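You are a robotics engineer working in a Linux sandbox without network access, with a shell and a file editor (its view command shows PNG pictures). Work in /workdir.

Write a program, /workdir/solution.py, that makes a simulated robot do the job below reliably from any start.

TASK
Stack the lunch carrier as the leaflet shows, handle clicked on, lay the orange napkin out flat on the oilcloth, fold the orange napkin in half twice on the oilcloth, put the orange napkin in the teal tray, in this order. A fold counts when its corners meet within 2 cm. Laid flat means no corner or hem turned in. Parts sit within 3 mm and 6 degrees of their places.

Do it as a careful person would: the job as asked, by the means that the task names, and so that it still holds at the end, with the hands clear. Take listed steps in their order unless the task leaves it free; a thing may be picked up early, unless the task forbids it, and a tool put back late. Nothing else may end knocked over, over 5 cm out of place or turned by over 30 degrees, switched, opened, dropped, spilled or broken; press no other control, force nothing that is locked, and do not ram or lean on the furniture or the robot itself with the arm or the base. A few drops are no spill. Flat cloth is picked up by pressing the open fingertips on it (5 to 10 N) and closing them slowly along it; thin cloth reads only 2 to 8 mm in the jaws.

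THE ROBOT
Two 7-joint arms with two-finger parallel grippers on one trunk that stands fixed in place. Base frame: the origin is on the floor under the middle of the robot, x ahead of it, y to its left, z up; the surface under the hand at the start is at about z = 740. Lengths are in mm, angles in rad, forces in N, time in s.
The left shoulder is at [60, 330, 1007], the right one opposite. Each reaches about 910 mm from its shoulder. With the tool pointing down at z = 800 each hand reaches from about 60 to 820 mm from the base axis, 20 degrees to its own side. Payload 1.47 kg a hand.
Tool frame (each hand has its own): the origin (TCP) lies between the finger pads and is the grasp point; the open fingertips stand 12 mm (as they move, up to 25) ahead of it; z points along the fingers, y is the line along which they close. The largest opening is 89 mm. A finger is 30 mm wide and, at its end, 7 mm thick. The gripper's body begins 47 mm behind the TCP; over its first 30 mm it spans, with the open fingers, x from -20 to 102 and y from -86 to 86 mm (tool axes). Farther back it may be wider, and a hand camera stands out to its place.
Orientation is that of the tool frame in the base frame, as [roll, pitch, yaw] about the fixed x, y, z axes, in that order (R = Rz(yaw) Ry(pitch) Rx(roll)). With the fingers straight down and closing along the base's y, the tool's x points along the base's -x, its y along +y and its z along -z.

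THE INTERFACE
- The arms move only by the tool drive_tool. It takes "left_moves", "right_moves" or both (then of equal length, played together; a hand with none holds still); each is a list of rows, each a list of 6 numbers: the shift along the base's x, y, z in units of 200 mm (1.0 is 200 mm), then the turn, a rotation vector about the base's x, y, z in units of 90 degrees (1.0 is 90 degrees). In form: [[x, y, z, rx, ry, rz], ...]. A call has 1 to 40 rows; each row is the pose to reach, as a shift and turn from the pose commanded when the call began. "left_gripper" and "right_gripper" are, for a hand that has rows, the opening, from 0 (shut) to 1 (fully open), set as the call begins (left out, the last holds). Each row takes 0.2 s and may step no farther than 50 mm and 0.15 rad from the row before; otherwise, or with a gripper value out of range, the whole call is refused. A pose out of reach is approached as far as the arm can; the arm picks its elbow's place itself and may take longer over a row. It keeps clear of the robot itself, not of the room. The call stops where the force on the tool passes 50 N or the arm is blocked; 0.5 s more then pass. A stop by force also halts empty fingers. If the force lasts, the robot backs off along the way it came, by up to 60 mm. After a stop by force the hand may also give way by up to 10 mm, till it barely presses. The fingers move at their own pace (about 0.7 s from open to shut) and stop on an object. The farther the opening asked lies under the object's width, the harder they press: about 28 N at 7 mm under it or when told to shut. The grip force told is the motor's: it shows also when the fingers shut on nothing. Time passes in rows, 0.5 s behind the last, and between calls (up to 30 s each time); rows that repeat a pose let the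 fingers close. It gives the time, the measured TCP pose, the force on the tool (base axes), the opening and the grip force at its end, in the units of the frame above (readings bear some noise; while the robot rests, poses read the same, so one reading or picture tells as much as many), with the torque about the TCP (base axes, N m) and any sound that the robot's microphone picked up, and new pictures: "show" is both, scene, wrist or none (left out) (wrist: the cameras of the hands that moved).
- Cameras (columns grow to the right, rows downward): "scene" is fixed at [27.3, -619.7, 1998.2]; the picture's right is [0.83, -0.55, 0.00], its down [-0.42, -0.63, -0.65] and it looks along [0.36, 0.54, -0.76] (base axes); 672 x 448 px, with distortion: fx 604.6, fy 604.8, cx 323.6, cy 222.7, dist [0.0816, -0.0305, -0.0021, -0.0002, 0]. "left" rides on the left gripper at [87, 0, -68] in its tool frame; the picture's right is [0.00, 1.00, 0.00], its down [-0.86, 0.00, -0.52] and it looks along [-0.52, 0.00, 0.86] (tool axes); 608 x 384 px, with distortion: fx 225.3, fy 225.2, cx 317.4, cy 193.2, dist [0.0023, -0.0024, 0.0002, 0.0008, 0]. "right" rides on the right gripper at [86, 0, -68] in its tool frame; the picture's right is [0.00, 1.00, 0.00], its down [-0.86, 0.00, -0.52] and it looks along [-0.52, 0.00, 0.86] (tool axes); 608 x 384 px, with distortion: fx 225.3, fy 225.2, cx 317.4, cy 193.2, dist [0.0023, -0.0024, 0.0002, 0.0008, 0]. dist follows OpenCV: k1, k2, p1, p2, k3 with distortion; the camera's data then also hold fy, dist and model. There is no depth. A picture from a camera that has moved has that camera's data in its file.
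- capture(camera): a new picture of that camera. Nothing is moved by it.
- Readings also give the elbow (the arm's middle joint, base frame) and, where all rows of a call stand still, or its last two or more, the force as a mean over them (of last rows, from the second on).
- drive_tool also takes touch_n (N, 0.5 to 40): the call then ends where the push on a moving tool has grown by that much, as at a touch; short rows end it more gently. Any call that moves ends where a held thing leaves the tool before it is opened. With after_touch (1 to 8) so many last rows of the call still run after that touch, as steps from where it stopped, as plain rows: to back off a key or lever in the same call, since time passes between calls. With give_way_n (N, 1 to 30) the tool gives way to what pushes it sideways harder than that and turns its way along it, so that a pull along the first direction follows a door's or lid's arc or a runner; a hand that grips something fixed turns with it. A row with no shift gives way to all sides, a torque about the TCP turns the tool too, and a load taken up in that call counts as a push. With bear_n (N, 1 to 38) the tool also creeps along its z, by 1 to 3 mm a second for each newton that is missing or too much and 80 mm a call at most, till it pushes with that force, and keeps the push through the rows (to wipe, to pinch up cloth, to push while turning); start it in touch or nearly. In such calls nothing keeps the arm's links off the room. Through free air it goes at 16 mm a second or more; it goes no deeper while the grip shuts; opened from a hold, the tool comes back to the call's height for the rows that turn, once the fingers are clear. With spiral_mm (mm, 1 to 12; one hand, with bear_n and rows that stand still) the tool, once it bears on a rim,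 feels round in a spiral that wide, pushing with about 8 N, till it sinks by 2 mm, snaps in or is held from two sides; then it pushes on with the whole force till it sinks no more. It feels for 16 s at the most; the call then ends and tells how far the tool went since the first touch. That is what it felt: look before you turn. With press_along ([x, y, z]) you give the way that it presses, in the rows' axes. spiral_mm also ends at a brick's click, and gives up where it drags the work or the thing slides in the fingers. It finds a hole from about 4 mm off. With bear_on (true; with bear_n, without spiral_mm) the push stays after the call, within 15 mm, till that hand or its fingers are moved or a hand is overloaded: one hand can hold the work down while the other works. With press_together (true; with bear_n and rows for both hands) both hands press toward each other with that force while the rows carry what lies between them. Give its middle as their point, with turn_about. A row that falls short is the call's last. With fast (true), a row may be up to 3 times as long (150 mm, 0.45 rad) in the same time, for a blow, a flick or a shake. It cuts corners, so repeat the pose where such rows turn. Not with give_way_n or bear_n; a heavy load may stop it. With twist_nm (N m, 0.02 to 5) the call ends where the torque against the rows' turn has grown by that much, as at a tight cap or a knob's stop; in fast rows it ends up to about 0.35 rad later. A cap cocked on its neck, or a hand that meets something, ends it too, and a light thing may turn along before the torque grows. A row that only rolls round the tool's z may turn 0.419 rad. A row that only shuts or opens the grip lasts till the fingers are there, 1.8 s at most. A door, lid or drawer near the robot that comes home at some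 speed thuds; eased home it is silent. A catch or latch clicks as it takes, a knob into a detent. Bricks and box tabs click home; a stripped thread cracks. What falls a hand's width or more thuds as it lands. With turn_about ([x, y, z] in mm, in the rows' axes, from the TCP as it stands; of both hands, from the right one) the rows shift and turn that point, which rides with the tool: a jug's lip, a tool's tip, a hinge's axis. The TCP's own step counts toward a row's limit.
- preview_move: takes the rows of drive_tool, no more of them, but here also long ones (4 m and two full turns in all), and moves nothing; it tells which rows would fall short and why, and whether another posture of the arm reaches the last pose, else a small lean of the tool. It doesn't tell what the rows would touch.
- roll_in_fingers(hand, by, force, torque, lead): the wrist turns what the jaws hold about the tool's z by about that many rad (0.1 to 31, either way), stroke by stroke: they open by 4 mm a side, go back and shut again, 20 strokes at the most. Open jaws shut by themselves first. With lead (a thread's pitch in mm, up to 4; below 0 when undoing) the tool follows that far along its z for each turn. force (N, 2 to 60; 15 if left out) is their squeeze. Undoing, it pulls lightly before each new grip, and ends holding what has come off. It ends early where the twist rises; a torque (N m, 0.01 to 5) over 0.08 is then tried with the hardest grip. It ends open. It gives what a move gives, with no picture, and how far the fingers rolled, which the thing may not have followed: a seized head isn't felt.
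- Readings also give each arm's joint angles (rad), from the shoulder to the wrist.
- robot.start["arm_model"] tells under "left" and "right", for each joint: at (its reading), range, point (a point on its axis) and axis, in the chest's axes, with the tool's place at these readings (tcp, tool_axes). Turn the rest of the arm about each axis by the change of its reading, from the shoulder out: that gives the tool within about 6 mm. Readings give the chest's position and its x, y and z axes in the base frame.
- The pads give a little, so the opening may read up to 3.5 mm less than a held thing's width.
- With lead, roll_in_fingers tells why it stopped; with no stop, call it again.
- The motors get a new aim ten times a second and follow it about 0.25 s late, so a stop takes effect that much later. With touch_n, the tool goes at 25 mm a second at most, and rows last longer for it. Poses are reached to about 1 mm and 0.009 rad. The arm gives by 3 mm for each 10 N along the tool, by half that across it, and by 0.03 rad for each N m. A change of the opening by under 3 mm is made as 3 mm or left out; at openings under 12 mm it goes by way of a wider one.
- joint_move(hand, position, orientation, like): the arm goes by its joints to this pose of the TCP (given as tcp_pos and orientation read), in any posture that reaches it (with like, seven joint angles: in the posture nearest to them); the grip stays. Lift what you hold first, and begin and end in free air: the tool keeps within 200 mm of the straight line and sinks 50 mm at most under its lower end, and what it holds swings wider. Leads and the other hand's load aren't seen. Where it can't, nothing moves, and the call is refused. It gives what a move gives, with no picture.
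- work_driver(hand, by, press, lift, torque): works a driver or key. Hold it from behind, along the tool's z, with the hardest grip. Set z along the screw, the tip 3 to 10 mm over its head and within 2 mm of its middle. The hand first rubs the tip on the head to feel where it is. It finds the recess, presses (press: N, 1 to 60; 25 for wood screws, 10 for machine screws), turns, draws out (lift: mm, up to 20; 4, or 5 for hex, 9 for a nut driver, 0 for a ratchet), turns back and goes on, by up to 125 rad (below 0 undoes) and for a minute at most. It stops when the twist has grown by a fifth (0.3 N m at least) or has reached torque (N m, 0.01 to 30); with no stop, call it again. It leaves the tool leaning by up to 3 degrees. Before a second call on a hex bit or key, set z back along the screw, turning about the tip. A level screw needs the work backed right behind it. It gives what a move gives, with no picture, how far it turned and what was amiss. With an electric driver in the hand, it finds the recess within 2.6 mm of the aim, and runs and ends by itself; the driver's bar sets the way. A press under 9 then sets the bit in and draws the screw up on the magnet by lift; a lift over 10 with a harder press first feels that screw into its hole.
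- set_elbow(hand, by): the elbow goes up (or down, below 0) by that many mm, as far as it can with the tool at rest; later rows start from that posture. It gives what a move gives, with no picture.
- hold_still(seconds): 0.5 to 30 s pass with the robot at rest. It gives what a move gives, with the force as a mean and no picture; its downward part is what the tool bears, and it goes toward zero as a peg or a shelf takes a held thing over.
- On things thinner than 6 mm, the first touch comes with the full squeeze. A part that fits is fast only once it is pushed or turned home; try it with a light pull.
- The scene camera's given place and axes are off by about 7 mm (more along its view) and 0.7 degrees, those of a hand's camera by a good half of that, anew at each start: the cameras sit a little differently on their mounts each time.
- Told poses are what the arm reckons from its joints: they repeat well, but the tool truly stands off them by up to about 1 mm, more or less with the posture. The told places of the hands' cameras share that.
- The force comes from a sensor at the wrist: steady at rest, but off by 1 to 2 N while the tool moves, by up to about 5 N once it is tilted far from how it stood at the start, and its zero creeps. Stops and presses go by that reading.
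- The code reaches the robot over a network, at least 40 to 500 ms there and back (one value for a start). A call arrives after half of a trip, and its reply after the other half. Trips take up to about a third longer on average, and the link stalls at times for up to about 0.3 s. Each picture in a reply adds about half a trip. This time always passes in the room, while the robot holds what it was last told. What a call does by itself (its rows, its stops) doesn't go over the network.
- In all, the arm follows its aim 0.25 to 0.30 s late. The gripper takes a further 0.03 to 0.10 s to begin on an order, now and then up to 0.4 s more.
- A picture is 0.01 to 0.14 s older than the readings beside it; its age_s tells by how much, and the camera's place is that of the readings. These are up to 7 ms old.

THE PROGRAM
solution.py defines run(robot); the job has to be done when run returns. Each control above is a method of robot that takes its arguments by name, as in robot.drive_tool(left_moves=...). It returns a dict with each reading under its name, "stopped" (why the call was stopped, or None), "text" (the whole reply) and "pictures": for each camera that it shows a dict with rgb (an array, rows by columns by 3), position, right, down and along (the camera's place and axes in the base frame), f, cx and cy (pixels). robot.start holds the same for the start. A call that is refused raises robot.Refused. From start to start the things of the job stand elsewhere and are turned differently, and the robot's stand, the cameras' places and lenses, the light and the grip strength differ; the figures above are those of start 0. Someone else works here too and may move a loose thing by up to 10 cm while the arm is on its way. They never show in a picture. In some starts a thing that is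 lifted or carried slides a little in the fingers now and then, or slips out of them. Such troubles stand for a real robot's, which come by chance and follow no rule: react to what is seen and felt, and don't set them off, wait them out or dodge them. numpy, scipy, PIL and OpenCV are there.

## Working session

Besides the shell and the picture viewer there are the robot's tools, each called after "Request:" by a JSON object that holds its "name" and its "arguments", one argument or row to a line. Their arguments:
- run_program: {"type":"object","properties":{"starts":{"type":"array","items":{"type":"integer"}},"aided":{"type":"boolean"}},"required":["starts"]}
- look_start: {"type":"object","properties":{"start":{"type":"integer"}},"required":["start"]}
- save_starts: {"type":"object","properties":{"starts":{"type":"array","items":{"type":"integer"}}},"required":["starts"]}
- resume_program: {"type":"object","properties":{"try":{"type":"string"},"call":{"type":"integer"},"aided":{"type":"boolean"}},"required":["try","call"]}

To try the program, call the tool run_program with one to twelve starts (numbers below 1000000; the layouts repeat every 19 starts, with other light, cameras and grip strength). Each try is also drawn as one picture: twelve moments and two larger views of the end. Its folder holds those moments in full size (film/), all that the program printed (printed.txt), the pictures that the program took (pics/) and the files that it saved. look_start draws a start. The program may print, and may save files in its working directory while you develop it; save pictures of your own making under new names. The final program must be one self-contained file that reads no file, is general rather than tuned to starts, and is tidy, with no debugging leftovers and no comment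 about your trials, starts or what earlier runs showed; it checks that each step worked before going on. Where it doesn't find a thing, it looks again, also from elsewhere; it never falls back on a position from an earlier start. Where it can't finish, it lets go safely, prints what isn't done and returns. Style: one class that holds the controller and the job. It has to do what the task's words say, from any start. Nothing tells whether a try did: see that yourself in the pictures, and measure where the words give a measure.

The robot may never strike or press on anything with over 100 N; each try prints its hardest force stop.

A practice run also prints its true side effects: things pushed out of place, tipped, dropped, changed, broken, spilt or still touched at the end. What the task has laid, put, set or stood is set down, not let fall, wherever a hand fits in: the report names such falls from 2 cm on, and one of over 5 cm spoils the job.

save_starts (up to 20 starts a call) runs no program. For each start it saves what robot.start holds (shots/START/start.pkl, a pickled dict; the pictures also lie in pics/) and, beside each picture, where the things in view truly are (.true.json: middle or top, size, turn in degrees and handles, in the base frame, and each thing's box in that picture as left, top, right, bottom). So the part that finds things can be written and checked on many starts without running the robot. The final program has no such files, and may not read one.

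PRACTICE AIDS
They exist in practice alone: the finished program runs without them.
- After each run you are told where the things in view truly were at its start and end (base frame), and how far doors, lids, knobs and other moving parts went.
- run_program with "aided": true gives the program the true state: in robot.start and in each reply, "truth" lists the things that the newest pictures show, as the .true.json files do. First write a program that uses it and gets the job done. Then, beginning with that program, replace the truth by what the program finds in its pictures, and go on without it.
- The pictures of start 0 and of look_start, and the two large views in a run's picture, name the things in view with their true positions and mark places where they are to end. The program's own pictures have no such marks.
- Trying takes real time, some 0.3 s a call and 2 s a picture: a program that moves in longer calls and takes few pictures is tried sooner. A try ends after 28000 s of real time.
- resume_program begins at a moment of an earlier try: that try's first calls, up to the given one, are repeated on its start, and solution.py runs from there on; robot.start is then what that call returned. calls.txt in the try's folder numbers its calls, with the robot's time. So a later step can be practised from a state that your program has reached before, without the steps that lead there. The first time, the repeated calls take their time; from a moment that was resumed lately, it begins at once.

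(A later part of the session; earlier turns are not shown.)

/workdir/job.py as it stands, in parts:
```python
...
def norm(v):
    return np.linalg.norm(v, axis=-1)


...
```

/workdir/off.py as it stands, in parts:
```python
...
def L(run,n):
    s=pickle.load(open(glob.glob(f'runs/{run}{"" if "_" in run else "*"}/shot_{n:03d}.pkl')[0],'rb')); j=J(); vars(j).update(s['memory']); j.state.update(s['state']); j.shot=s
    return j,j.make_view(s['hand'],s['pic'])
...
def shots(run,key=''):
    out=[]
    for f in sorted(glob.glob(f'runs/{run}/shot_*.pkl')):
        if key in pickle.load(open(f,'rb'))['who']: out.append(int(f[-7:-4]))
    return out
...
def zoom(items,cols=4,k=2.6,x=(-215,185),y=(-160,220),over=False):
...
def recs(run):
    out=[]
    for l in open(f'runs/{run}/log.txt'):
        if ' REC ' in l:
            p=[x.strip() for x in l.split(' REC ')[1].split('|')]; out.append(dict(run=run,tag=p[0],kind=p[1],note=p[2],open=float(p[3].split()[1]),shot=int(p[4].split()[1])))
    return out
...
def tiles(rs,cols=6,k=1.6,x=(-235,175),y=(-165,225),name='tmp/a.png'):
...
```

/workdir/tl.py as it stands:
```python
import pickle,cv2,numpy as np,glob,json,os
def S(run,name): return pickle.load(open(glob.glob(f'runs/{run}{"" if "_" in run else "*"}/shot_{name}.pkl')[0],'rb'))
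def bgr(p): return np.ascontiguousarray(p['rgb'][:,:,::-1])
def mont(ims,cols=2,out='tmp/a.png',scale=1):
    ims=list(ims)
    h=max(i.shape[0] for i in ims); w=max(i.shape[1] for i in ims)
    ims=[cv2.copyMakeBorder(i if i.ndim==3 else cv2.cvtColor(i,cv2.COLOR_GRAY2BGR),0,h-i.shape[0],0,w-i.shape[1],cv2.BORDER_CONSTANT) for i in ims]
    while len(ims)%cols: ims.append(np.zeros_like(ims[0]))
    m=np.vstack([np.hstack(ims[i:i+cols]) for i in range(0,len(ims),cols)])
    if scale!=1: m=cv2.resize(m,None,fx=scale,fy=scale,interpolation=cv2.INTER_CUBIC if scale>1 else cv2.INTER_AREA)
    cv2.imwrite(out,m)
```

Request:
{"name": "run_program", "arguments": {
  "starts": [0,1,2,3,4,6,7,8,9,11,13,16],
  "aided": true
}}

```text
start 0: the program ran to its end; ended at 833 s after 427 calls; force stops 1, the hardest at 55 N; side effects: none; picture: runs/037_start0/film.png
truly, at the start (base frame, mm): lunch carrier middle [547.0, 21.0, 835.0], turned -1.0 degrees; red lunch pot middle [388.0, -11.0, 767.0], turned -90.0 degrees; yellow lunch pot middle [702.0, -30.0, 767.0], turned -90.0 degrees; carrier lid middle [474.0, -176.0, 754.0], turned -88.0 degrees; lunch spoon middle [685.0, -219.0, 746.0], turned 101.0 degrees; carrier handle middle [666.0, -143.0, 755.0], turned -5.0 degrees; orange napkin middle [507.0, 633.0, 763.0], its own corners [[549.0, 615.0, 741.0], [503.0, 523.0, 741.0], [532.0, 637.0, 816.0], [439.0, 764.0, 764.0]], 21% lying open; oilcloth top [540.0, 270.0, 740.0], turned -90.0 degrees; lunch tray top [690.0, 590.0, 744.0], turned -90.0 degrees; white stave middle [568.0, -473.0, 814.0], turned -90.0 degrees; blue stave middle [568.0, -395.0, 814.0], turned -90.0 degrees; red stave middle [614.0, -473.0, 814.0], turned -90.0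 degrees; white stave middle [614.0, -395.0, 814.0], turned -90.0 degrees; red stave middle [568.0, -317.0, 814.0], turned -90.0 degrees; tension hoop middle [444.0, -384.0, 748.0], turned -60.0 degrees; blue stave middle [614.0, -317.0, 814.0], turned -90.0 degrees
truly, at the end (base frame, mm): lunch carrier middle [547.0, 21.0, 835.0], turned -1.0 degrees; red lunch pot middle [388.0, -11.0, 767.0], turned -90.0 degrees; yellow lunch pot middle [702.0, -30.0, 767.0], turned -90.0 degrees; carrier lid middle [474.0, -176.0, 754.0], turned -88.0 degrees; lunch spoon middle [685.0, -219.0, 746.0], turned 101.0 degrees; carrier handle middle [666.0, -143.0, 755.0], turned -5.0 degrees; orange napkin middle [521.0, 285.0, 743.0], its own corners [[365.0, 412.0, 741.0], [370.0, 134.0, 748.0], [668.0, 193.0, 741.0], [666.0, 433.0, 741.0]], 86% lying open; oilcloth top [540.0, 270.0, 740.0], turned -90.0 degrees; lunch tray top [722.0, 603.0, 744.0], turned -88.0 degrees
flat@6 f1:7 f2:30 tray:194 7

start 1: the program ran to its end; ended at 823 s after 396 calls; force stops 0; side effects: none; picture: runs/037_start1/film.png
truly, at the start (base frame, mm): lunch carrier middle [545.0, 29.0, 835.0], turned -93.0 degrees; red lunch pot middle [378.0, 47.0, 767.0], turned -92.0 degrees; yellow lunch pot middle [700.0, 17.0, 767.0], turned -92.0 degrees; carrier lid middle [470.0, -132.0, 754.0], turned -90.0 degrees; lunch spoon middle [680.0, -181.0, 746.0], turned 93.0 degrees; carrier handle middle [658.0, -104.0, 755.0], turned -3.0 degrees; orange napkin middle [426.0, 572.0, 770.0], its own corners [[468.0, 579.0, 741.0], [479.0, 473.0, 741.0], [488.0, 542.0, 762.0], [380.0, 664.0, 742.0]], 16% lying open; oilcloth top [540.0, 320.0, 740.0], turned -90.0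 degrees; lunch tray top [690.0, 640.0, 744.0], turned -90.0 degrees; white stave middle [568.0, -423.0, 814.0], turned -90.0 degrees; blue stave middle [568.0, -345.0, 814.0], turned -90.0 degrees; red stave middle [614.0, -423.0, 814.0], turned -90.0 degrees; white stave middle [614.0, -345.0, 814.0], turned -90.0 degrees; red stave middle [568.0, -267.0, 814.0], turned -90.0 degrees; blue stave middle [660.0, -423.0, 814.0], turned -90.0 degrees; tension hoop middle [444.0, -333.0, 748.0], turned -60.0 degrees
truly, at the end (base frame, mm): lunch carrier middle [545.0, 29.0, 835.0], turned -93.0 degrees; red lunch pot middle [378.0, 47.0, 767.0], turned -92.0 degrees; yellow lunch pot middle [700.0, 17.0, 767.0], turned -92.0 degrees; carrier lid middle [470.0, -132.0, 754.0], turned -90.0 degrees; lunch spoon middle [680.0, -181.0, 746.0], turned 93.0 degrees; carrier handle middle [658.0, -104.0, 755.0], turned -3.0 degrees; orange napkin middle [566.0, 304.0, 744.0], its own corners [[491.0, 222.0, 742.0], [516.0, 108.0, 741.0], [420.0, 397.0, 746.0], [621.0, 469.0, 741.0]], 59% lying open; oilcloth top [540.0, 320.0, 740.0], turned -90.0 degrees; lunch tray top [686.0, 653.0, 744.0], turned -94.0 degrees; teal tray middle [686.0, 653.0, 755.0], turned -94.0 degrees
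14

start 2: the program ran to its end; ended at 814 s after 445 calls; force stops 0; side effects: none; picture: runs/037_start2/film.png
truly, at the start (base frame, mm): lunch carrier middle [544.0, 35.0, 835.0], turned -94.0 degrees; red lunch pot middle [380.0, 101.0, 767.0], turned -84.0 degrees; yellow lunch pot middle [699.0, 37.0, 767.0], turned -87.0 degrees; carrier lid middle [480.0, -124.0, 754.0], turned -91.0 degrees; lunch spoon middle [637.0, -163.0, 746.0], turned 90.0 degrees; carrier handle middle [698.0, -118.0, 755.0], turned 1.0 degrees; orange napkin middle [401.0, 645.0, 765.0], its own corners [[435.0, 630.0, 740.0], [373.0, 534.0, 741.0], [441.0, 580.0, 765.0], [362.0, 763.0, 744.0]], 18% lying open; oilcloth top [540.0, 320.0, 740.0], turned -90.0 degrees; lunch tray top [690.0, 640.0, 744.0], turned -90.0 degrees; red stave middle [568.0, -267.0, 814.0], turned -90.0 degrees; blue stave middle [614.0, -267.0, 814.0], turned -90.0 degrees; white stave middle [660.0, -267.0, 814.0], turned -90.0 degrees; blue stave middle [568.0, -345.0, 814.0], turned -90.0 degrees
truly, at the end (base frame, mm): lunch carrier middle [544.0, 35.0, 835.0], turned -94.0 degrees; red lunch pot middle [380.0, 101.0, 767.0], turned -84.0 degrees; yellow lunch pot middle [699.0, 37.0, 767.0], turned -87.0 degrees; carrier lid middle [480.0, -124.0, 754.0], turned -91.0 degrees; lunch spoon middle [637.0, -163.0, 746.0], turned 90.0 degrees; carrier handle middle [698.0, -118.0, 755.0], turned 1.0 degrees; orange napkin middle [556.0, 369.0, 745.0], its own corners [[398.0, 294.0, 741.0], [529.0, 557.0, 746.0], [486.0, 443.0, 749.0], [624.0, 189.0, 741.0]], 58% lying open; oilcloth top [540.0, 320.0, 740.0], turned -90.0 degrees; teal tray middle [692.0, 666.0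, 755.0], turned -95.0 degrees
17

start 3: the program ran to its end; ended at 817 s after 445 calls; force stops 0; side effects: lunch tray was pushed out of place; picture: runs/037_start3/film.png
truly, at the start (base frame, mm): lunch carrier middle [553.0, 26.0, 835.0], turned -94.0 degrees; red lunch pot middle [391.0, 54.0, 767.0], turned -91.0 degrees; yellow lunch pot middle [702.0, 20.0, 767.0], turned -90.0 degrees; carrier lid middle [470.0, -132.0, 754.0], turned -90.0 degrees; lunch spoon middle [637.0, -163.0, 746.0], turned 90.0 degrees; carrier handle middle [678.0, -116.0, 755.0], turned 4.0 degrees; orange napkin middle [420.0, 675.0, 764.0], its own corners [[457.0, 668.0, 740.0], [424.0, 562.0, 741.0], [458.0, 679.0, 787.0], [386.0, 810.0, 743.0]], 20% lying open; oilcloth top [540.0, 320.0, 740.0], turned -90.0 degrees; lunch tray top [690.0, 640.0, 744.0], turned -90.0 degrees; white stave middle [568.0, -423.0, 814.0], turned -90.0 degrees; blue stave middle [568.0, -345.0, 814.0], turned -90.0 degrees; red stave middle [614.0, -423.0, 814.0], turned -90.0 degrees; white stave middle [614.0, -345.0, 814.0], turned -90.0 degrees; red stave middle [568.0, -267.0, 814.0], turned -90.0 degrees; blue stave middle [660.0, -423.0, 814.0], turned -90.0 degrees; tension hoop middle [444.0, -333.0, 748.0], turned -60.0 degrees
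truly, at the end (base frame, mm): lunch carrier middle [553.0, 26.0, 835.0], turned -94.0 degrees; red lunch pot middle [391.0, 54.0, 767.0], turned -91.0 degrees; yellow lunch pot middle [702.0, 20.0, 767.0], turned -90.0 degrees; carrier lid middle [470.0, -132.0, 754.0], turned -90.0 degrees; lunch spoon middle [637.0, -163.0, 746.0], turned 90.0 degrees; carrier handle middle [678.0, -116.0, 755.0], turned 4.0 degrees; orange napkin middle [543.0, 325.0, 746.0], its own corners [[385.0, 449.0, 746.0], [571.0, 452.0, 743.0], [609.0, 161.0, 755.0], [501.0, 328.0, 741.0]], 51% lying open; oilcloth top [540.0, 320.0, 740.0], turned -90.0 degrees; lunch tray top [744.0, 670.0, 744.0], turned -76.0 degrees; white stave middle [568.0, -423.0, 814.0], turned -90.0 degrees; blue stave middle [568.0, -345.0, 814.0], turned -90.0 degrees; red stave middle [614.0, -423.0, 814.0], turned -90.0 degrees; tension hoop middle [444.0, -333.0, 748.0], turned -60.0 degrees; drum base middle [544.0, -595.0, 840.0], turned -90.0 degrees; white stave middle [614.0, -345.0, 814.0], turned -90.0 degrees; blue stave middle [660.0, -423.0, 814.0], turned -90.0 degrees
16

start 4: the program ran to its end; ended at 829 s after 414 calls; force stops 0; side effects: none; picture: runs/037_start4/film.png
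truly, at the start (base frame, mm): lunch carrier middle [547.0, 31.0, 835.0], turned -96.0 degrees; red lunch pot middle [376.0, 29.0, 767.0], turned -92.0 degrees; yellow lunch pot middle [702.0, 20.0, 767.0], turned -90.0 degrees; carrier lid middle [470.0, -132.0, 754.0], turned -90.0 degrees; lunch spoon middle [673.0, -181.0, 746.0], turned 102.0 degrees; carrier handle middle [659.0, -102.0, 755.0], turned 8.0 degrees; orange napkin middle [486.0, 619.0, 764.0], its own corners [[518.0, 609.0, 741.0], [483.0, 515.0, 741.0], [524.0, 585.0, 763.0], [422.0, 743.0, 743.0]], 20% lying open; oilcloth top [540.0, 320.0, 740.0], turned -90.0 degrees; lunch tray top [690.0, 640.0, 744.0], turned -90.0 degrees; white stave middle [568.0, -423.0, 814.0], turned -90.0 degrees; blue stave middle [568.0, -345.0, 814.0], turned -90.0 degrees; red stave middle [614.0, -423.0, 814.0], turned -90.0 degrees; white stave middle [614.0, -345.0, 814.0], turned -90.0 degrees; red stave middle [568.0, -267.0, 814.0], turned -90.0 degrees; blue stave middle [660.0, -423.0, 814.0], turned -90.0 degrees; tension hoop middle [444.0, -333.0, 748.0], turned -60.0 degrees
truly, at the end (base frame, mm): lunch carrier middle [547.0, 31.0, 835.0], turned -96.0 degrees; red lunch pot middle [376.0, 29.0, 767.0], turned -92.0 degrees; yellow lunch pot middle [702.0, 20.0, 767.0], turned -90.0 degrees; carrier lid middle [470.0, -132.0, 754.0], turned -90.0 degrees; lunch spoon middle [673.0, -181.0, 746.0], turned 102.0 degrees; carrier handle middle [659.0, -102.0, 755.0], turned 8.0 degrees; orange napkin middle [535.0, 293.0, 743.0], its own corners [[395.0, 190.0, 741.0], [663.0, 166.0, 744.0], [665.0, 456.0, 741.0], [364.0, 411.0, 741.0]], 80% lying open; oilcloth top [540.0, 320.0, 740.0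], turned -90.0 degrees; lunch tray top [690.0, 640.0, 744.0], turned -90.0 degrees; teal tray middle [690.0, 640.0, 755.0], turned -90.0 degrees; leaflet middle [1021.0, 350.0, 873.0], turned 90.0 degrees
15

start 6: the program ran to its end; ended at 810 s after 443 calls; force stops 0; side effects: none; picture: runs/037_start6/film.png
truly, at the start (base frame, mm): lunch carrier middle [548.0, -13.0, 835.0], turned -88.0 degrees; red lunch pot middle [391.0, -13.0, 767.0], turned -91.0 degrees; yellow lunch pot middle [700.0, -21.0, 767.0], turned -85.0 degrees; carrier lid middle [385.0, -178.0, 754.0], turned -93.0 degrees; lunch spoon middle [677.0, -214.0, 746.0], turned 94.0 degrees; carrier handle middle [663.0, -146.0, 755.0], turned 8.0 degrees; orange napkin middle [472.0, 577.0, 762.0], its own corners [[507.0, 579.0, 741.0], [477.0, 460.0, 741.0], [522.0, 566.0, 766.0], [403.0, 708.0, 754.0]], 20% lying open; oilcloth top [540.0, 270.0, 740.0], turned -90.0 degrees; lunch tray top [690.0, 590.0, 744.0], turned -90.0 degrees; red stave middle [568.0, -317.0, 814.0], turned -90.0 degrees; blue stave middle [614.0, -317.0, 814.0], turned -90.0 degrees
truly, at the end (base frame, mm): lunch carrier middle [548.0, -13.0, 835.0], turned -88.0 degrees; red lunch pot middle [391.0, -13.0, 767.0], turned -91.0 degrees; yellow lunch pot middle [700.0, -21.0, 767.0], turned -85.0 degrees; carrier lid middle [385.0, -178.0, 754.0], turned -93.0 degrees; lunch spoon middle [677.0, -214.0, 746.0], turned 94.0 degrees; carrier handle middle [663.0, -146.0, 755.0], turned 8.0 degrees; orange napkin middle [583.0, 295.0, 743.0], its own corners [[603.0, 504.0, 743.0], [432.0, 282.0, 748.0], [573.0, 136.0, 743.0], [484.0, 281.0, 741.0]], 53% lying open; oilcloth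 top [540.0, 270.0, 740.0], turned -90.0 degrees; lunch tray top [710.0, 624.0, 744.0], turned -93.0 degrees; teal tray middle [710.0, 624.0, 755.0], turned -93.0 degrees; leaflet middle [900.0, -150.0, 873.0], turned -86.0 degrees
flat@8 f1:11 f2:22 tray:179 6

start 7: the program ran to its end; ended at 850 s after 445 calls; force stops 0; side effects: none; picture: runs/037_start7/film.png
truly, at the start (base frame, mm): lunch carrier middle [548.0, -80.0, 835.0], turned -90.0 degrees; red lunch pot middle [391.0, -10.0, 767.0], turned 99.0 degrees; yellow lunch pot middle [702.0, -80.0, 767.0], turned -90.0 degrees; carrier lid middle [469.0, -231.0, 754.0], turned -90.0 degrees; lunch spoon middle [638.0, -263.0, 746.0], turned 90.0 degrees; carrier handle middle [668.0, -197.0, 755.0], turned -8.0 degrees; orange napkin middle [466.0, 505.0, 767.0], its own corners [[504.0, 518.0, 740.0], [508.0, 402.0, 741.0], [527.0, 498.0, 767.0], [362.0, 567.0, 742.0]], 19% lying open; oilcloth top [540.0, 220.0, 740.0], turned -90.0 degrees; lunch tray top [690.0, 540.0, 744.0], turned -90.0 degrees; blue stave middle [568.0, -445.0, 814.0], turned -90.0 degrees; white stave middle [568.0, -523.0, 814.0], turned -90.0 degrees; red stave middle [568.0, -367.0, 814.0], turned -90.0 degrees; white stave middle [614.0, -445.0, 814.0], turned -90.0 degrees; red stave middle [614.0, -523.0, 814.0], turned -90.0 degrees; tension hoop middle [444.0, -433.0, 748.0], turned -60.0 degrees; blue stave middle [614.0, -367.0, 814.0], turned -90.0 degrees
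truly, at the end (base frame, mm): lunch carrier middle [548.0, -80.0, 835.0], turned -90.0 degrees; red lunch pot middle [391.0, -10.0, 767.0], turned 99.0 degrees; yellow lunch pot middle [702.0, -80.0, 767.0], turned -90.0 degrees; carrier lid middle [469.0, -231.0, 754.0], turned -90.0 degrees; lunch spoon middle [638.0, -263.0, 746.0], turned 90.0 degrees; carrier handle middle [668.0, -197.0, 755.0], turned -8.0 degrees; orange napkin middle [527.0, 246.0, 742.0], its own corners [[378.0, 135.0, 741.0], [374.0, 385.0, 741.0], [664.0, 399.0, 741.0], [655.0, 151.0, 741.0]], 83% lying open; oilcloth top [540.0, 220.0, 740.0], turned -90.0 degrees; lunch tray top [698.0, 567.0, 744.0], turned -95.0 degrees; teal tray middle [698.0, 567.0, 755.0], turned -95.0 degrees; leaflet middle [1021.0, 250.0, 873.0], turned 90.0 degrees
16

start 8: the program ran to its end; ended at 816 s after 445 calls; force stops 0; side effects: none; picture: runs/037_start8/film.png
truly, at the start (base frame, mm): lunch carrier middle [598.0, -80.0, 835.0], turned -90.0 degrees; red lunch pot middle [438.0, -41.0, 767.0], turned -100.0 degrees; yellow lunch pot middle [746.0, -82.0, 767.0], turned -87.0 degrees; carrier lid middle [520.0, -232.0, 754.0], turned -90.0 degrees; lunch spoon middle [756.0, -267.0, 746.0], turned 91.0 degrees; carrier handle middle [741.0, -201.0, 755.0], turned 4.0 degrees; orange napkin middle [519.0, 525.0, 762.0], its own corners [[570.0, 533.0, 740.0], [561.0, 433.0, 741.0], [574.0, 520.0, 788.0], [448.0, 609.0, 754.0]], 18% lying open; oilcloth top [590.0, 220.0, 740.0], turned -90.0 degrees; lunch tray top [740.0, 540.0, 744.0], turned -90.0 degrees; white stave middle [618.0, -523.0, 814.0], turned -90.0 degrees; blue stave middle [618.0, -445.0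, 814.0], turned -90.0 degrees; tension hoop middle [494.0, -433.0, 748.0], turned -60.0 degrees; red stave middle [618.0, -367.0, 814.0], turned -90.0 degrees; red stave middle [664.0, -523.0, 814.0], turned -90.0 degrees; white stave middle [664.0, -445.0, 814.0], turned -90.0 degrees; blue stave middle [664.0, -367.0, 814.0], turned -90.0 degrees
truly, at the end (base frame, mm): lunch carrier middle [598.0, -80.0, 835.0], turned -90.0 degrees; red lunch pot middle [438.0, -41.0, 767.0], turned -100.0 degrees; yellow lunch pot middle [746.0, -82.0, 767.0], turned -87.0 degrees; carrier lid middle [520.0, -232.0, 754.0], turned -90.0 degrees; lunch spoon middle [756.0, -267.0, 746.0], turned 91.0 degrees; carrier handle middle [741.0, -201.0, 755.0], turned 4.0 degrees; orange napkin middle [635.0, 179.0, 749.0], its own corners [[622.0, 162.0, 758.0], [501.0, 161.0, 762.0], [673.0, 368.0, 741.0], [588.0, 104.0, 742.0]], 40% lying open; oilcloth top [590.0, 220.0, 740.0], turned -90.0 degrees; lunch tray top [740.0, 540.0, 744.0], turned -90.0 degrees; teal tray middle [740.0, 540.0, 755.0], turned -90.0 degrees
flat@5 f1:24 f2:61 10

start 9: the program ran to its end; ended at 848 s after 452 calls; force stops 0; side effects: none; picture: runs/037_start9/film.png
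truly, at the start (base frame, mm): lunch carrier middle [548.0, 49.0, 835.0], turned -85.0 degrees; red lunch pot middle [372.0, 70.0, 767.0], turned -89.0 degrees; yellow lunch pot middle [702.0, 20.0, 767.0], turned -90.0 degrees; carrier lid middle [461.0, -113.0, 754.0], turned -85.0 degrees; lunch spoon middle [637.0, -163.0, 746.0], turned 90.0 degrees; carrier handle middle [638.0, -110.0, 749.0], turned 2.0 degrees; orange napkin middle [473.0, 607.0, 763.0], its own corners [[509.0, 612.0, 741.0], [501.0, 501.0, 741.0], [527.0, 526.0, 750.0], [441.0, 727.0, 741.0]], 20% lying open; oilcloth top [540.0, 320.0, 740.0], turned -90.0 degrees; lunch tray top [690.0, 640.0, 744.0], turned -90.0 degrees; white stave middle [568.0, -423.0, 814.0], turned -90.0 degrees; red stave middle [614.0, -423.0, 814.0], turned -90.0 degrees; blue stave middle [660.0, -423.0, 814.0], turned -90.0 degrees; blue stave middle [568.0, -345.0, 814.0], turned -90.0 degrees; white stave middle [614.0, -345.0, 814.0], turned -90.0 degrees; red stave middle [660.0, -345.0, 814.0], turned -90.0 degrees; red stave middle [568.0, -267.0, 814.0], turned -90.0 degrees
truly, at the end (base frame, mm): lunch carrier middle [548.0, 49.0, 835.0], turned -85.0 degrees; red lunch pot middle [372.0, 70.0, 767.0], turned -89.0 degrees; yellow lunch pot middle [702.0, 20.0, 767.0], turned -90.0 degrees; carrier lid middle [461.0, -113.0, 754.0], turned -85.0 degrees; lunch spoon middle [637.0, -163.0, 746.0], turned 90.0 degrees; carrier handle middle [638.0, -110.0, 749.0], turned 2.0 degrees; orange napkin middle [515.0, 343.0, 744.0], its own corners [[344.0, 478.0, 741.0], [415.0, 187.0, 741.0], [662.0, 200.0, 741.0], [650.0, 498.0, 743.0]], 86% lying open; oilcloth top [540.0, 320.0, 740.0], turned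 -90.0 degrees; lunch tray top [690.0, 640.0, 744.0], turned -90.0 degrees; teal tray middle [690.0, 640.0, 755.0], turned -90.0 degrees
19

start 11: the program ran to its end; ended at 821 s after 406 calls; force stops 0; side effects: none; picture: runs/037_start11/film.png
truly, at the start (base frame, mm): lunch carrier middle [548.0, -38.0, 835.0], turned -93.0 degrees; red lunch pot middle [373.0, -11.0, 767.0], turned 96.0 degrees; yellow lunch pot middle [702.0, -75.0, 767.0], turned -89.0 degrees; carrier lid middle [393.0, -210.0, 754.0], turned -178.0 degrees; lunch spoon middle [638.0, -263.0, 746.0], turned 90.0 degrees; carrier handle middle [645.0, -206.0, 755.0], turned -12.0 degrees; orange napkin middle [438.0, 539.0, 763.0], its own corners [[470.0, 517.0, 740.0], [378.0, 435.0, 741.0], [486.0, 529.0, 761.0], [407.0, 618.0, 741.0]], 19% lying open; oilcloth top [540.0, 220.0, 740.0], turned -90.0 degrees; lunch tray top [690.0, 540.0, 744.0], turned -90.0 degrees; blue stave middle [568.0, -445.0, 814.0], turned -90.0 degrees; white stave middle [568.0, -523.0, 814.0], turned -90.0 degrees; red stave middle [568.0, -367.0, 814.0], turned -90.0 degrees; white stave middle [614.0, -445.0, 814.0], turned -90.0 degrees; red stave middle [614.0, -523.0, 814.0], turned -90.0 degrees; tension hoop middle [444.0, -433.0, 748.0], turned -60.0 degrees; blue stave middle [614.0, -367.0, 814.0], turned -90.0 degrees
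truly, at the end (base frame, mm): lunch carrier middle [548.0, -38.0, 835.0], turned -93.0 degrees; red lunch pot middle [373.0, -11.0, 767.0], turned 96.0 degrees; yellow lunch pot middle [702.0, -75.0, 767.0], turned -89.0 degrees; carrier lid middle [393.0, -210.0, 754.0], turned -178.0 degrees; lunch spoon middle [638.0, -263.0, 746.0], turned 90.0 degrees; carrier handle middle [645.0, -206.0, 755.0], turned -12.0 degrees; orange napkin middle [516.0, 241.0, 742.0], its own corners [[651.0, 103.0, 741.0], [647.0, 385.0, 741.0], [354.0, 389.0, 741.0], [374.0, 79.0, 741.0]], 89% lying open; oilcloth top [540.0, 220.0, 740.0], turned -90.0 degrees; lunch tray top [696.0, 557.0, 744.0], turned -93.0 degrees; teal tray middle [696.0, 557.0, 755.0], turned -93.0 degrees; leaflet middle [1021.0, 250.0, 873.0], turned 90.0 degrees
15

start 13: the program ran to its end; ended at 820 s after 359 calls; force stops 0; side effects: none; picture: runs/037_start13/film.png
truly, at the start (base frame, mm): lunch carrier middle [549.0, 4.0, 835.0], turned -94.0 degrees; red lunch pot middle [385.0, -23.0, 767.0], turned -93.0 degrees; yellow lunch pot middle [701.0, -44.0, 767.0], turned -90.0 degrees; carrier lid middle [470.0, -182.0, 754.0], turned -90.0 degrees; lunch spoon middle [637.0, -213.0, 746.0], turned 90.0 degrees; carrier handle middle [658.0, -164.0, 749.0], turned -175.0 degrees; orange napkin middle [442.0, 609.0, 764.0], its own corners [[485.0, 614.0, 740.0], [445.0, 507.0, 741.0], [464.0, 603.0, 799.0], [395.0, 708.0, 743.0]], 19% lying open; oilcloth top [540.0, 270.0, 740.0], turned -90.0 degrees; lunch tray top [690.0, 590.0, 744.0], turned -90.0 degrees; teal tray middle [690.0, 590.0, 755.0], turned -90.0 degrees
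truly, at the end (base frame, mm): lunch carrier middle [549.0, 4.0, 835.0], turned -94.0 degrees; red lunch pot middle [385.0, -23.0, 767.0], turned -93.0 degrees; yellow lunch pot middle [701.0, -44.0, 767.0], turned -90.0 degrees; carrier lid middle [470.0, -182.0, 754.0], turned -90.0 degrees; lunch spoon middle [637.0, -213.0, 746.0], turned 90.0 degrees; carrier handle middle [658.0, -164.0, 749.0], turned -175.0 degrees; orange napkin middle [522.0, 306.0, 746.0], its own corners [[415.0, 348.0, 741.0], [452.0, 371.0, 741.0], [455.0, 377.0, 744.0], [443.0, 364.0, 741.0]], 26% lying open; oilcloth top [540.0, 270.0, 740.0], turned -90.0 degrees; lunch tray top [724.0, 600.0, 744.0], turned -82.0 degrees; white stave middle [568.0, -473.0, 814.0], turned -90.0 degrees; blue stave middle [568.0, -395.0, 814.0], turned -90.0 degrees; tension hoop middle [444.0, -383.0, 748.0], turned -60.0 degrees; red stave middle [568.0, -317.0, 814.0], turned -90.0 degrees; blue stave middle [660.0, -473.0, 814.0], turned -90.0 degrees; drum base middle [544.0, -645.0, 840.0], turned -90.0 degrees; stave board middle [615.0, -395.0, 750.0], turned -90.0 degrees
flat@11 f1:8 f2:49 0

start 16: the program ran to its end; ended at 836 s after 465 calls; force stops 0; side effects: none; picture: runs/037_start16/film.png
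truly, at the start (base frame, mm): lunch carrier middle [555.0, -4.0, 835.0], turned 92.0 degrees; red lunch pot middle [381.0, -71.0, 767.0], turned -93.0 degrees; yellow lunch pot middle [702.0, -80.0, 767.0], turned -90.0 degrees; carrier lid middle [482.0, -228.0, 754.0], turned -93.0 degrees; lunch spoon middle [655.0, -247.0, 746.0], turned 93.0 degrees; carrier handle middle [681.0, -189.0, 755.0], turned -4.0 degrees; orange napkin middle [445.0, 478.0, 768.0], its own corners [[483.0, 483.0, 740.0], [475.0, 366.0, 741.0], [501.0, 477.0, 758.0], [398.0, 584.0, 754.0]], 18% lying open; oilcloth top [540.0, 220.0, 740.0], turned -90.0 degrees; lunch tray top [690.0, 540.0, 744.0], turned -90.0 degrees
truly, at the end (base frame, mm): lunch carrier middle [555.0, -4.0, 835.0], turned 92.0 degrees; red lunch pot middle [381.0, -71.0, 767.0], turned -93.0 degrees; yellow lunch pot middle [702.0, -80.0, 767.0], turned -90.0 degrees; carrier lid middle [482.0, -228.0, 754.0], turned -93.0 degrees; lunch spoon middle [655.0, -247.0, 746.0], turned 93.0 degrees; carrier handle middle [681.0, -189.0, 755.0], turned -4.0 degrees; orange napkin middle [516.0, 255.0, 743.0], its own corners [[351.0, 193.0, 741.0], [381.0, 415.0, 741.0], [639.0, 388.0, 741.0], [627.0, 110.0, 756.0]], 79% lying open; oilcloth top [540.0, 220.0, 740.0], turned -90.0 degrees; lunch tray top [690.0, 540.0, 744.0], turned -90.0 degrees; teal tray middle [690.0, 540.0, 755.0], turned -90.0 degrees; leaflet middle [1021.0, 250.0, 873.0], turned 90.0 degrees; leaflet middle [892.0, -199.0, 873.0], turned -90.0 degrees
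17
```

```bash
cd /workdir; for k in 4 7 9 11; do echo == $k; grep -h " REC \|SHEET" runs/037_start$k/log.txt | sed -e 's/ REC//;s/| top.*//;s/sides.*//;s/  */ /g' | cut -c1-130; done; grep -h "leant\|STOP" runs/037_*/log.txt | grep -v "force on the tool changed" | cut -c1-220 | head -20
```

```text
== 4
[84] 1e | single | l2.8/0 | open 0.48 top 775 
[136] 2e | pair 202 | r4.0/0 l2.8/0 | open 0.53 top 772 
[213] 3e | pair 240 | r2.5/25 l8.0/0 | open 0.57 top 764 
[267] 4e | hem-1 267/1.0 27,27 90,0 c2 | r3.5/6 l9.2/6 | open 0.84 top 763 
[316] 5a | hem+1 305/0.9 27,27 90,90 c1 | r2.0/10 l4.8/25 | open 0.9 top 768 
[355] 6a | hem+1 310/1.0 27,27 90,90 c2 | r1.5/10 l2.0/25 !the fingers didn't get a good hold of the napkin | open 0.91 top 766 
[413] 7e | hem+1 308/1.0 42,27 90,90 c2 | r2.5/10 l2.5/30 | open 0.83 top 761 
[467] 8e | hem+1 297/0.4 27,27 90,90 c2 | r3.5/15 l2.0/15 | open 0.8 top 760 
[513] 9a | hem-1 306/1.0 27,27 90,90 c2 | r2.0/0 l2.5/0 | open 0.92 top 760 
[567] 10e | hem+1 281/0.8 27,27 90,90 c2 | r2.5/5 l2.8/30 | open 0.81 top 769 
[618] 11a | hem+1 310/1.0 27,27 90,90 c2 | r2.5/10 l2.0/20 | open 0.96 top 754 
[630] SHEET 24.0 True shot 19
[674] 12e | hem+1 288/0.9 27,27 90,90 c2 | r3.5/5 l2.5/35 | open 0.79 top 762 
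[722] 13e | hem-1 278/0.8 27,27 90,90 c2 | r2.0/0 l2.0/0 | open 0.84 top 767 
[772] 14e | hem-1 300/1.0 27,27 90,90 c2 | r3.2/45 l2.5/0 | open 0.91 top 760 
[829] 15e | hem+1 263/1.0 27,27 90,90 c2 | r3.5/5 l2.0/35 | open 0.8 top 762 
== 7
[79] 1e | single | l3.7/0 | open 0.42 top 780 
[126] 2e | pair 262 | r2.8/0 l1.9/1 | open 0.48 top 765 
[175] 3e | hem-1 305/1.0 70,27 90,90 c1 | r1.9/10 l1.9/10 | open 0.81 top 772 
[225] 4e | hem+1 273/1.0 27,27 90,90 c2 | r2.8/5 l4.3/25 | open 0.9 top 760 
[278] 5e | hem+1 285/1.0 27,27 90,90 c2 | r4.3/20 l2.5/10 | open 0.83 top 764 
[330] 6e | hem-1 307/1.0 27,27 90,90 c2 | r1.9/25 l1.9/10 | open 0.88 top 763 
[379] 7e | hem+1 285/1.0 27,27 90,90 c2 | r3.1/20 l1.9/0 | open 0.9 top 765 
[431] 8e | hem+1 307/1.0 27,27 90,90 c2 | r2.5/20 l2.8/5 | open 0.95 top 754 
[441] SHEET 24.0 True shot 17
[487] 9e | hem+1 299/1.0 27,27 90,90 c2 | r2.5/25 l2.5/0 | open 0.96 top 754 
[494] SHEET 24.0 True shot 18
[537] 10a | hem+1 297/1.0 27,27 90,90 c2 | r1.9/5 l1.9/25 | open 0.97 top 755 
[544] SHEET 24.0 True shot 19
[590] 11e | hem+1 285/1.0 27,27 90,90 c2 | r2.5/20 l4.0/10 | open 0.83 top 755 
[645] 12a | hem-1 304/1.0 27,27 90,90 c2 | r2.5/25 l2.8/5 | open 0.92 top 757 
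[694] 13e | hem+1 286/0.9 27,27 90,90 c2 | r3.1/15 l1.9/1 | open 0.85 top 769 
[747] 14e | hem+1 306/1.0 27,27 90,90 c2 | r2.5/5 l2.8/25 | open 0.95 top 752 
[754] SHEET 24.0 True shot 23
[798] 15e | hem+1 308/1.0 27,27 90,90 c2 | r4.3/5 l2.5/20 | open 0.86 top 755 
[849] 16e | hem+1 290/1.0 27,27 90,90 c2 | r2.5/20 l1.9/10 | open 0.83 top 757 
== 9
[89] 1a | single | l3.1/0 | open 0.3 top 801 
[128] 2e | single | l3.1/0 | open 0.33 top 778 
[170] 3a | single | l2.8/0 | open 0.35 top 772 
[209] 4e | single | l3.1/0 | open 0.31 top 782 
[247] 5e | single | l3.1/0 | open 0.38 top 769 
[283] 6e | single | l0.3/1 !the fingers didn't get a good hold of the napkin | open 0.38 top 769 
[319] 7e | single | l1.0/1 !the fingers didn't get a good hold of the napkin | open 0.37 top 768 
[359] 8a | single | l3.1/0 | open 0.31 top 783 
[398] 9e | single | l3.1/0 | open 0.26 top 777 
[438] 10e | single | l2.1/1 | open 0.3 top 781 
[476] 11a | single | l9.4/1 | open 0.3 top 795 
[514] 12e | single | l7.3/0 | open 0.29 top 785 
[554] 13e | single | l3.8/0 | open 0.33 top 780 
[593] 14a | single | l2.8/0 | open 0.4 top 773 
[636] 15e | single | l2.4/1 | open 0.37 top 789 
[686] 16e | pair 133 | r3.1/5 l3.5/10 | open 0.54 top 776 
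[741] 17a | hem-1 263/1.0 27,27 0,0 c2 | r2.1/0 l2.4/0 | open 0.78 top 763 
[796] 18e | hem+1 306/1.0 27,27 90,90 c2 | r2.4/5 l2.8/30 | open 0.89 top 761 
[847] 19a | hem-1 293/0.9 27,27 0,90 c2 | r2.4/0 l2.1/1 | open 0.86 top 765 
== 11
[80] 1e | single | l0.0/0 !the fingers didn't get a good hold of the napkin | open 0.19 top 799 
[118] 2e | single | l2.7/1 | open 0.32 top 795 
[169] 3e | pair 184 | r2.7/0 l2.7/0 | open 0.46 top 769 
[229] 4e | pair 225 | r3.2/1 l4.4/0 | open 0.46 top 766 
[284] 5e | hem-1 212/0.5 27,27 0,90 c0 | r2.0/1 l2.4/10 | open 0.53 top 779 
[341] 6a | hem-1 291/0.5 27,27 90,90 c1 | r2.4/15 l3.6/20 | open 0.92 top 757 
[377] 7e | hem+1 315/1.0 27,42 90,90 c2 | r1.5/25 l2.4/0 !the fingers didn't get a good hold of the napkin | open 0.93 top 755 
[435] 8e | hem+1 299/1.0 27,27 90,90 c2 | r2.7/5 l2.0/25 | open 0.88 top 756 
[494] 9e | hem+1 308/1.0 27,27 90,90 c2 | r3.6/5 l3.2/25 | open 0.81 top 757 
[543] 10e | hem-1 278/1.0 27,27 90,90 c2 | r2.0/0 l2.4/0 | open 0.81 top 770 
[592] 11a | hem+1 285/0.8 27,27 90,90 c2 | r4.4/30 l2.7/0 | open 0.78 top 771 
[646] 12e | hem-1 304/1.0 27,27 90,90 c2 | r3.2/25 l2.0/10 | open 0.8 top 768 
[701] 13e | hem+1 270/1.0 27,27 90,0 c2 | r2.4/21 l2.0/5 | open 0.9 top 757 
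[764] 14e | hem+1 305/1.0 27,27 90,90 c2 | r2.4/10 l2.4/25 | open 0.89 top 758 
[820] 15e | hem+1 305/0.4 27,27 90,90 c2 | r4.1/5 l2.4/25 | open 0.89 top 758 
[128] lay/follow_steps l 4 [618.5 476.6 793.5] F [0.1 1.  4.3] gap 1.9  STOP  the force on the tool passed its limit at 55 N (the reading j [-0.3  0.5  0.1  1.8 -0.1  0.7 -2.1]
[128] lay/follow_steps r 4 [602.6 151.1 772.4] F [-0.3 -1.2 -0.8] gap 2.3  STOP  the force on the tool passed its limit at 55 N (the reading j [-2.1 -1.2  2.5  0.9  0.7  1.2 -0.3]
[210] lay/follow_steps l 7 [653.9 359.4 777.5] F [-0.1  0.1  0.3] gap 0.0 {'fast': True} STOP  the held thing left the tool; the commanded pose is now the j [ 0.3  0.7 -0.4  1.7  0.4  0.8 -0.5]
[210] lay/follow_steps r 7 [618.1 182.7 781.3] F [0.8 0.  0.4] gap 2.3 {'fast': True} STOP  the held thing left the tool; the commanded pose is now the j [ 0.6  1.   0.2  1.2 -0.8  0.6  1.1]
[744] lay/follow_steps l 27 [610.  420.6 842.6] F [-0.2  0.5 -0.5] gap 2.1  STOP  the held thing left the tool; the commanded pose is now the j [ 2.  -1.  -1.9  1.6 -0.8  1.3  1.3]
[744] lay/follow_steps r 27 [486.3 275.7 841.5] F [0.1 0.3 0.9] gap 0.0  STOP  the held thing left the tool; the commanded pose is now the j [ 0.7  1.   0.6  1.  -0.6  1.   0.3]
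```

```bash
cd /workdir && python -c "
from off import *
rs=[]
for k in (4,7,9,11): rs+=(recs(f'037_start{k}')+[None]*20)[2:14]
tiles(rs,cols=8,k=1.0,x=(-235,175),y=(-195,205))
"
```

```text
(no output)
```

View /workdir/tmp/a.png

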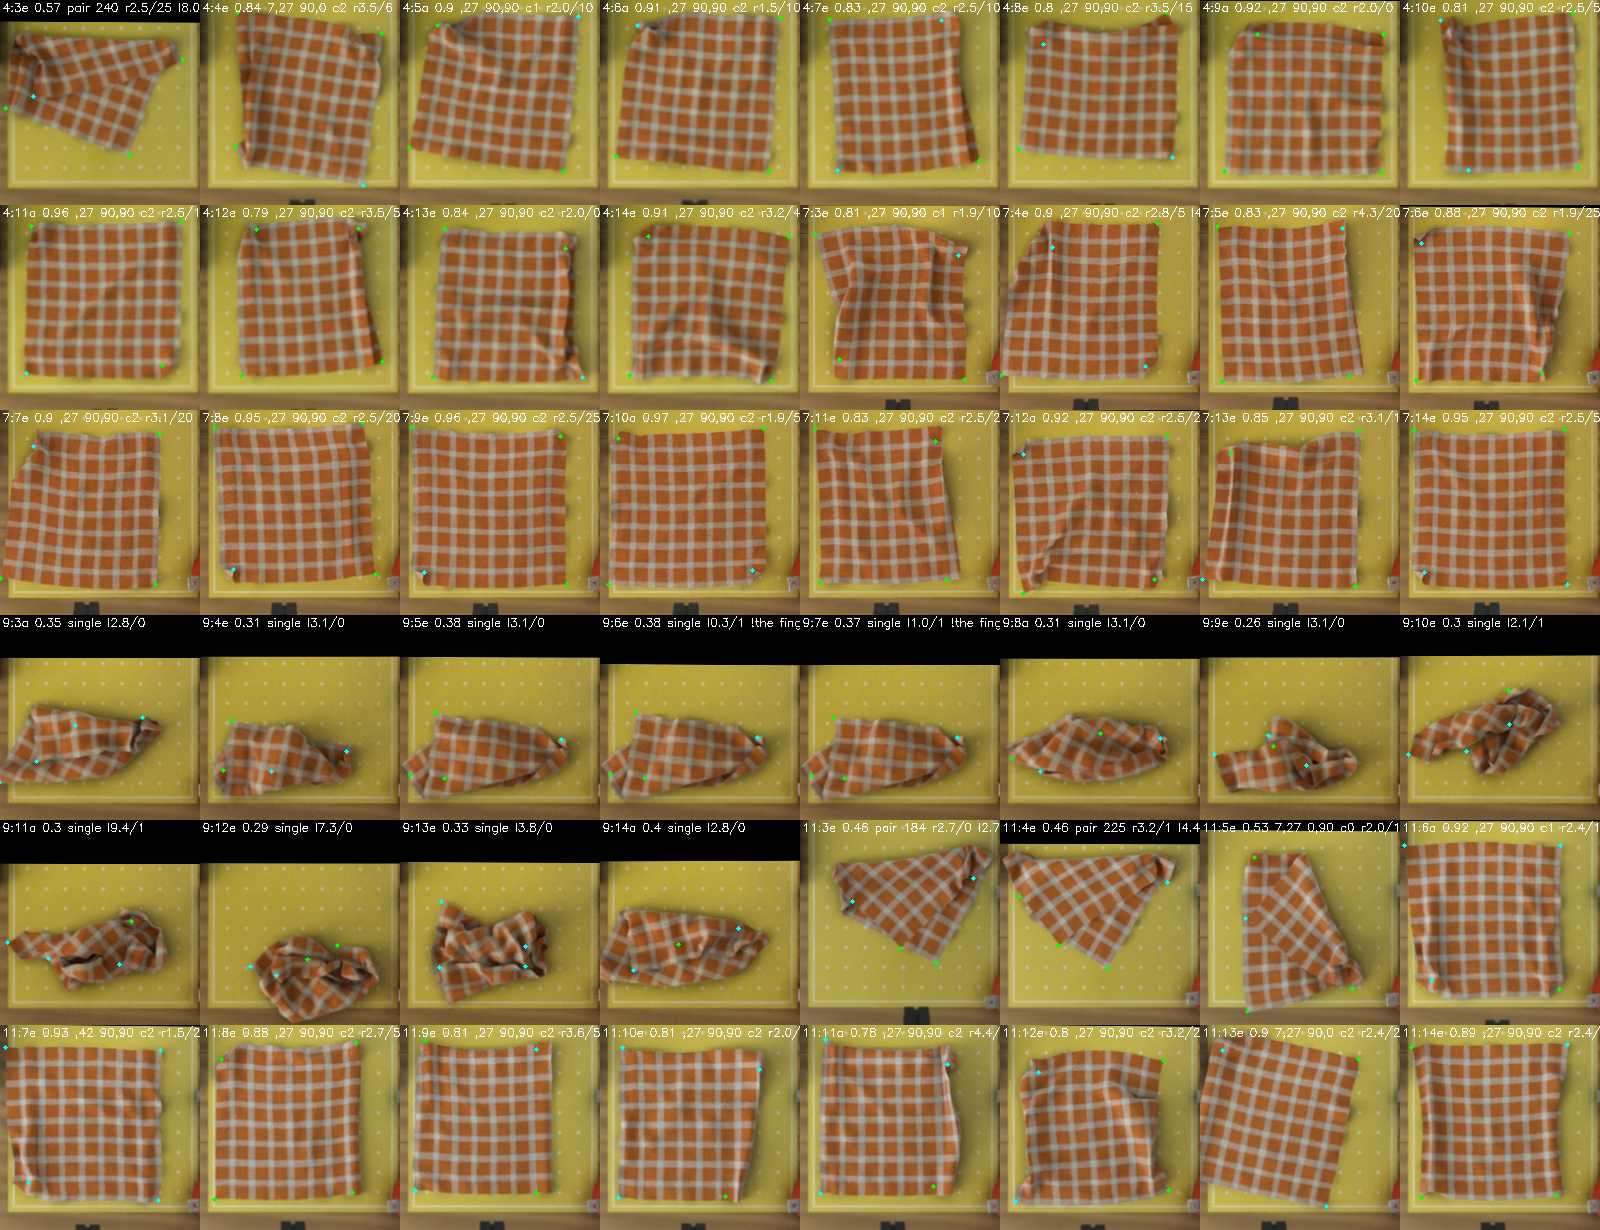

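```bash
cd /workdir && python -c "
from off import *
zoom([('037_start7',17),('037_start7',18),('037_start7',19),('037_start4',19)],cols=4,k=2.1,x=(-200,170),y=(-165,215))
for k in (0,1,2,3,6,7,11,13):
    r=f'037_start{k}'; last=None; R=recs(r)
    for n in shots(r,'see_napkin'):
        j,v=L(r,n); t=j.T.get('lunch tray') or j.T.get('teal tray'); p=np.array(t.get('top') or t['centre'])[:2]
        if last is not None and norm(p-last)>3: print(k,n,int(j.state['time_s']),p-last,j.kind,j.note)
        last=p
"
```

```text
0 12 146 [63.  4.] pair 292  r2.7/0 l1.9/0 !the napkin couldn't be laid down as planned
0 19 478 [-31.   9.] tray slow0 
1 17 419 [-4. 13.] pair 256  r8.4/10 l10.8/0
2 20 457 [-3. 17.] pair 195  r8.8/0 l2.9/0
2 26 673 [5. 9.] pair 279  r2.3/0 l2.3/0
3 10 139 [31. 14.] pair 268  r3.2/1 l2.4/0
3 14 258 [23. 16.] pair 268  r2.4/36 l3.6/5
6 27 720 [20. 34.] pair 250  r4.8/0 l2.3/0
7 10 132 [ 8. 27.] pair 262  r2.8/0 l1.9/1
11 13 236 [ 6. 17.] pair 225  r3.2/1 l4.4/0
13 11 228 [34. 10.] hem-1 295/0.5 70,27 0,0 c1  r2.3/15 l9.9/15
```

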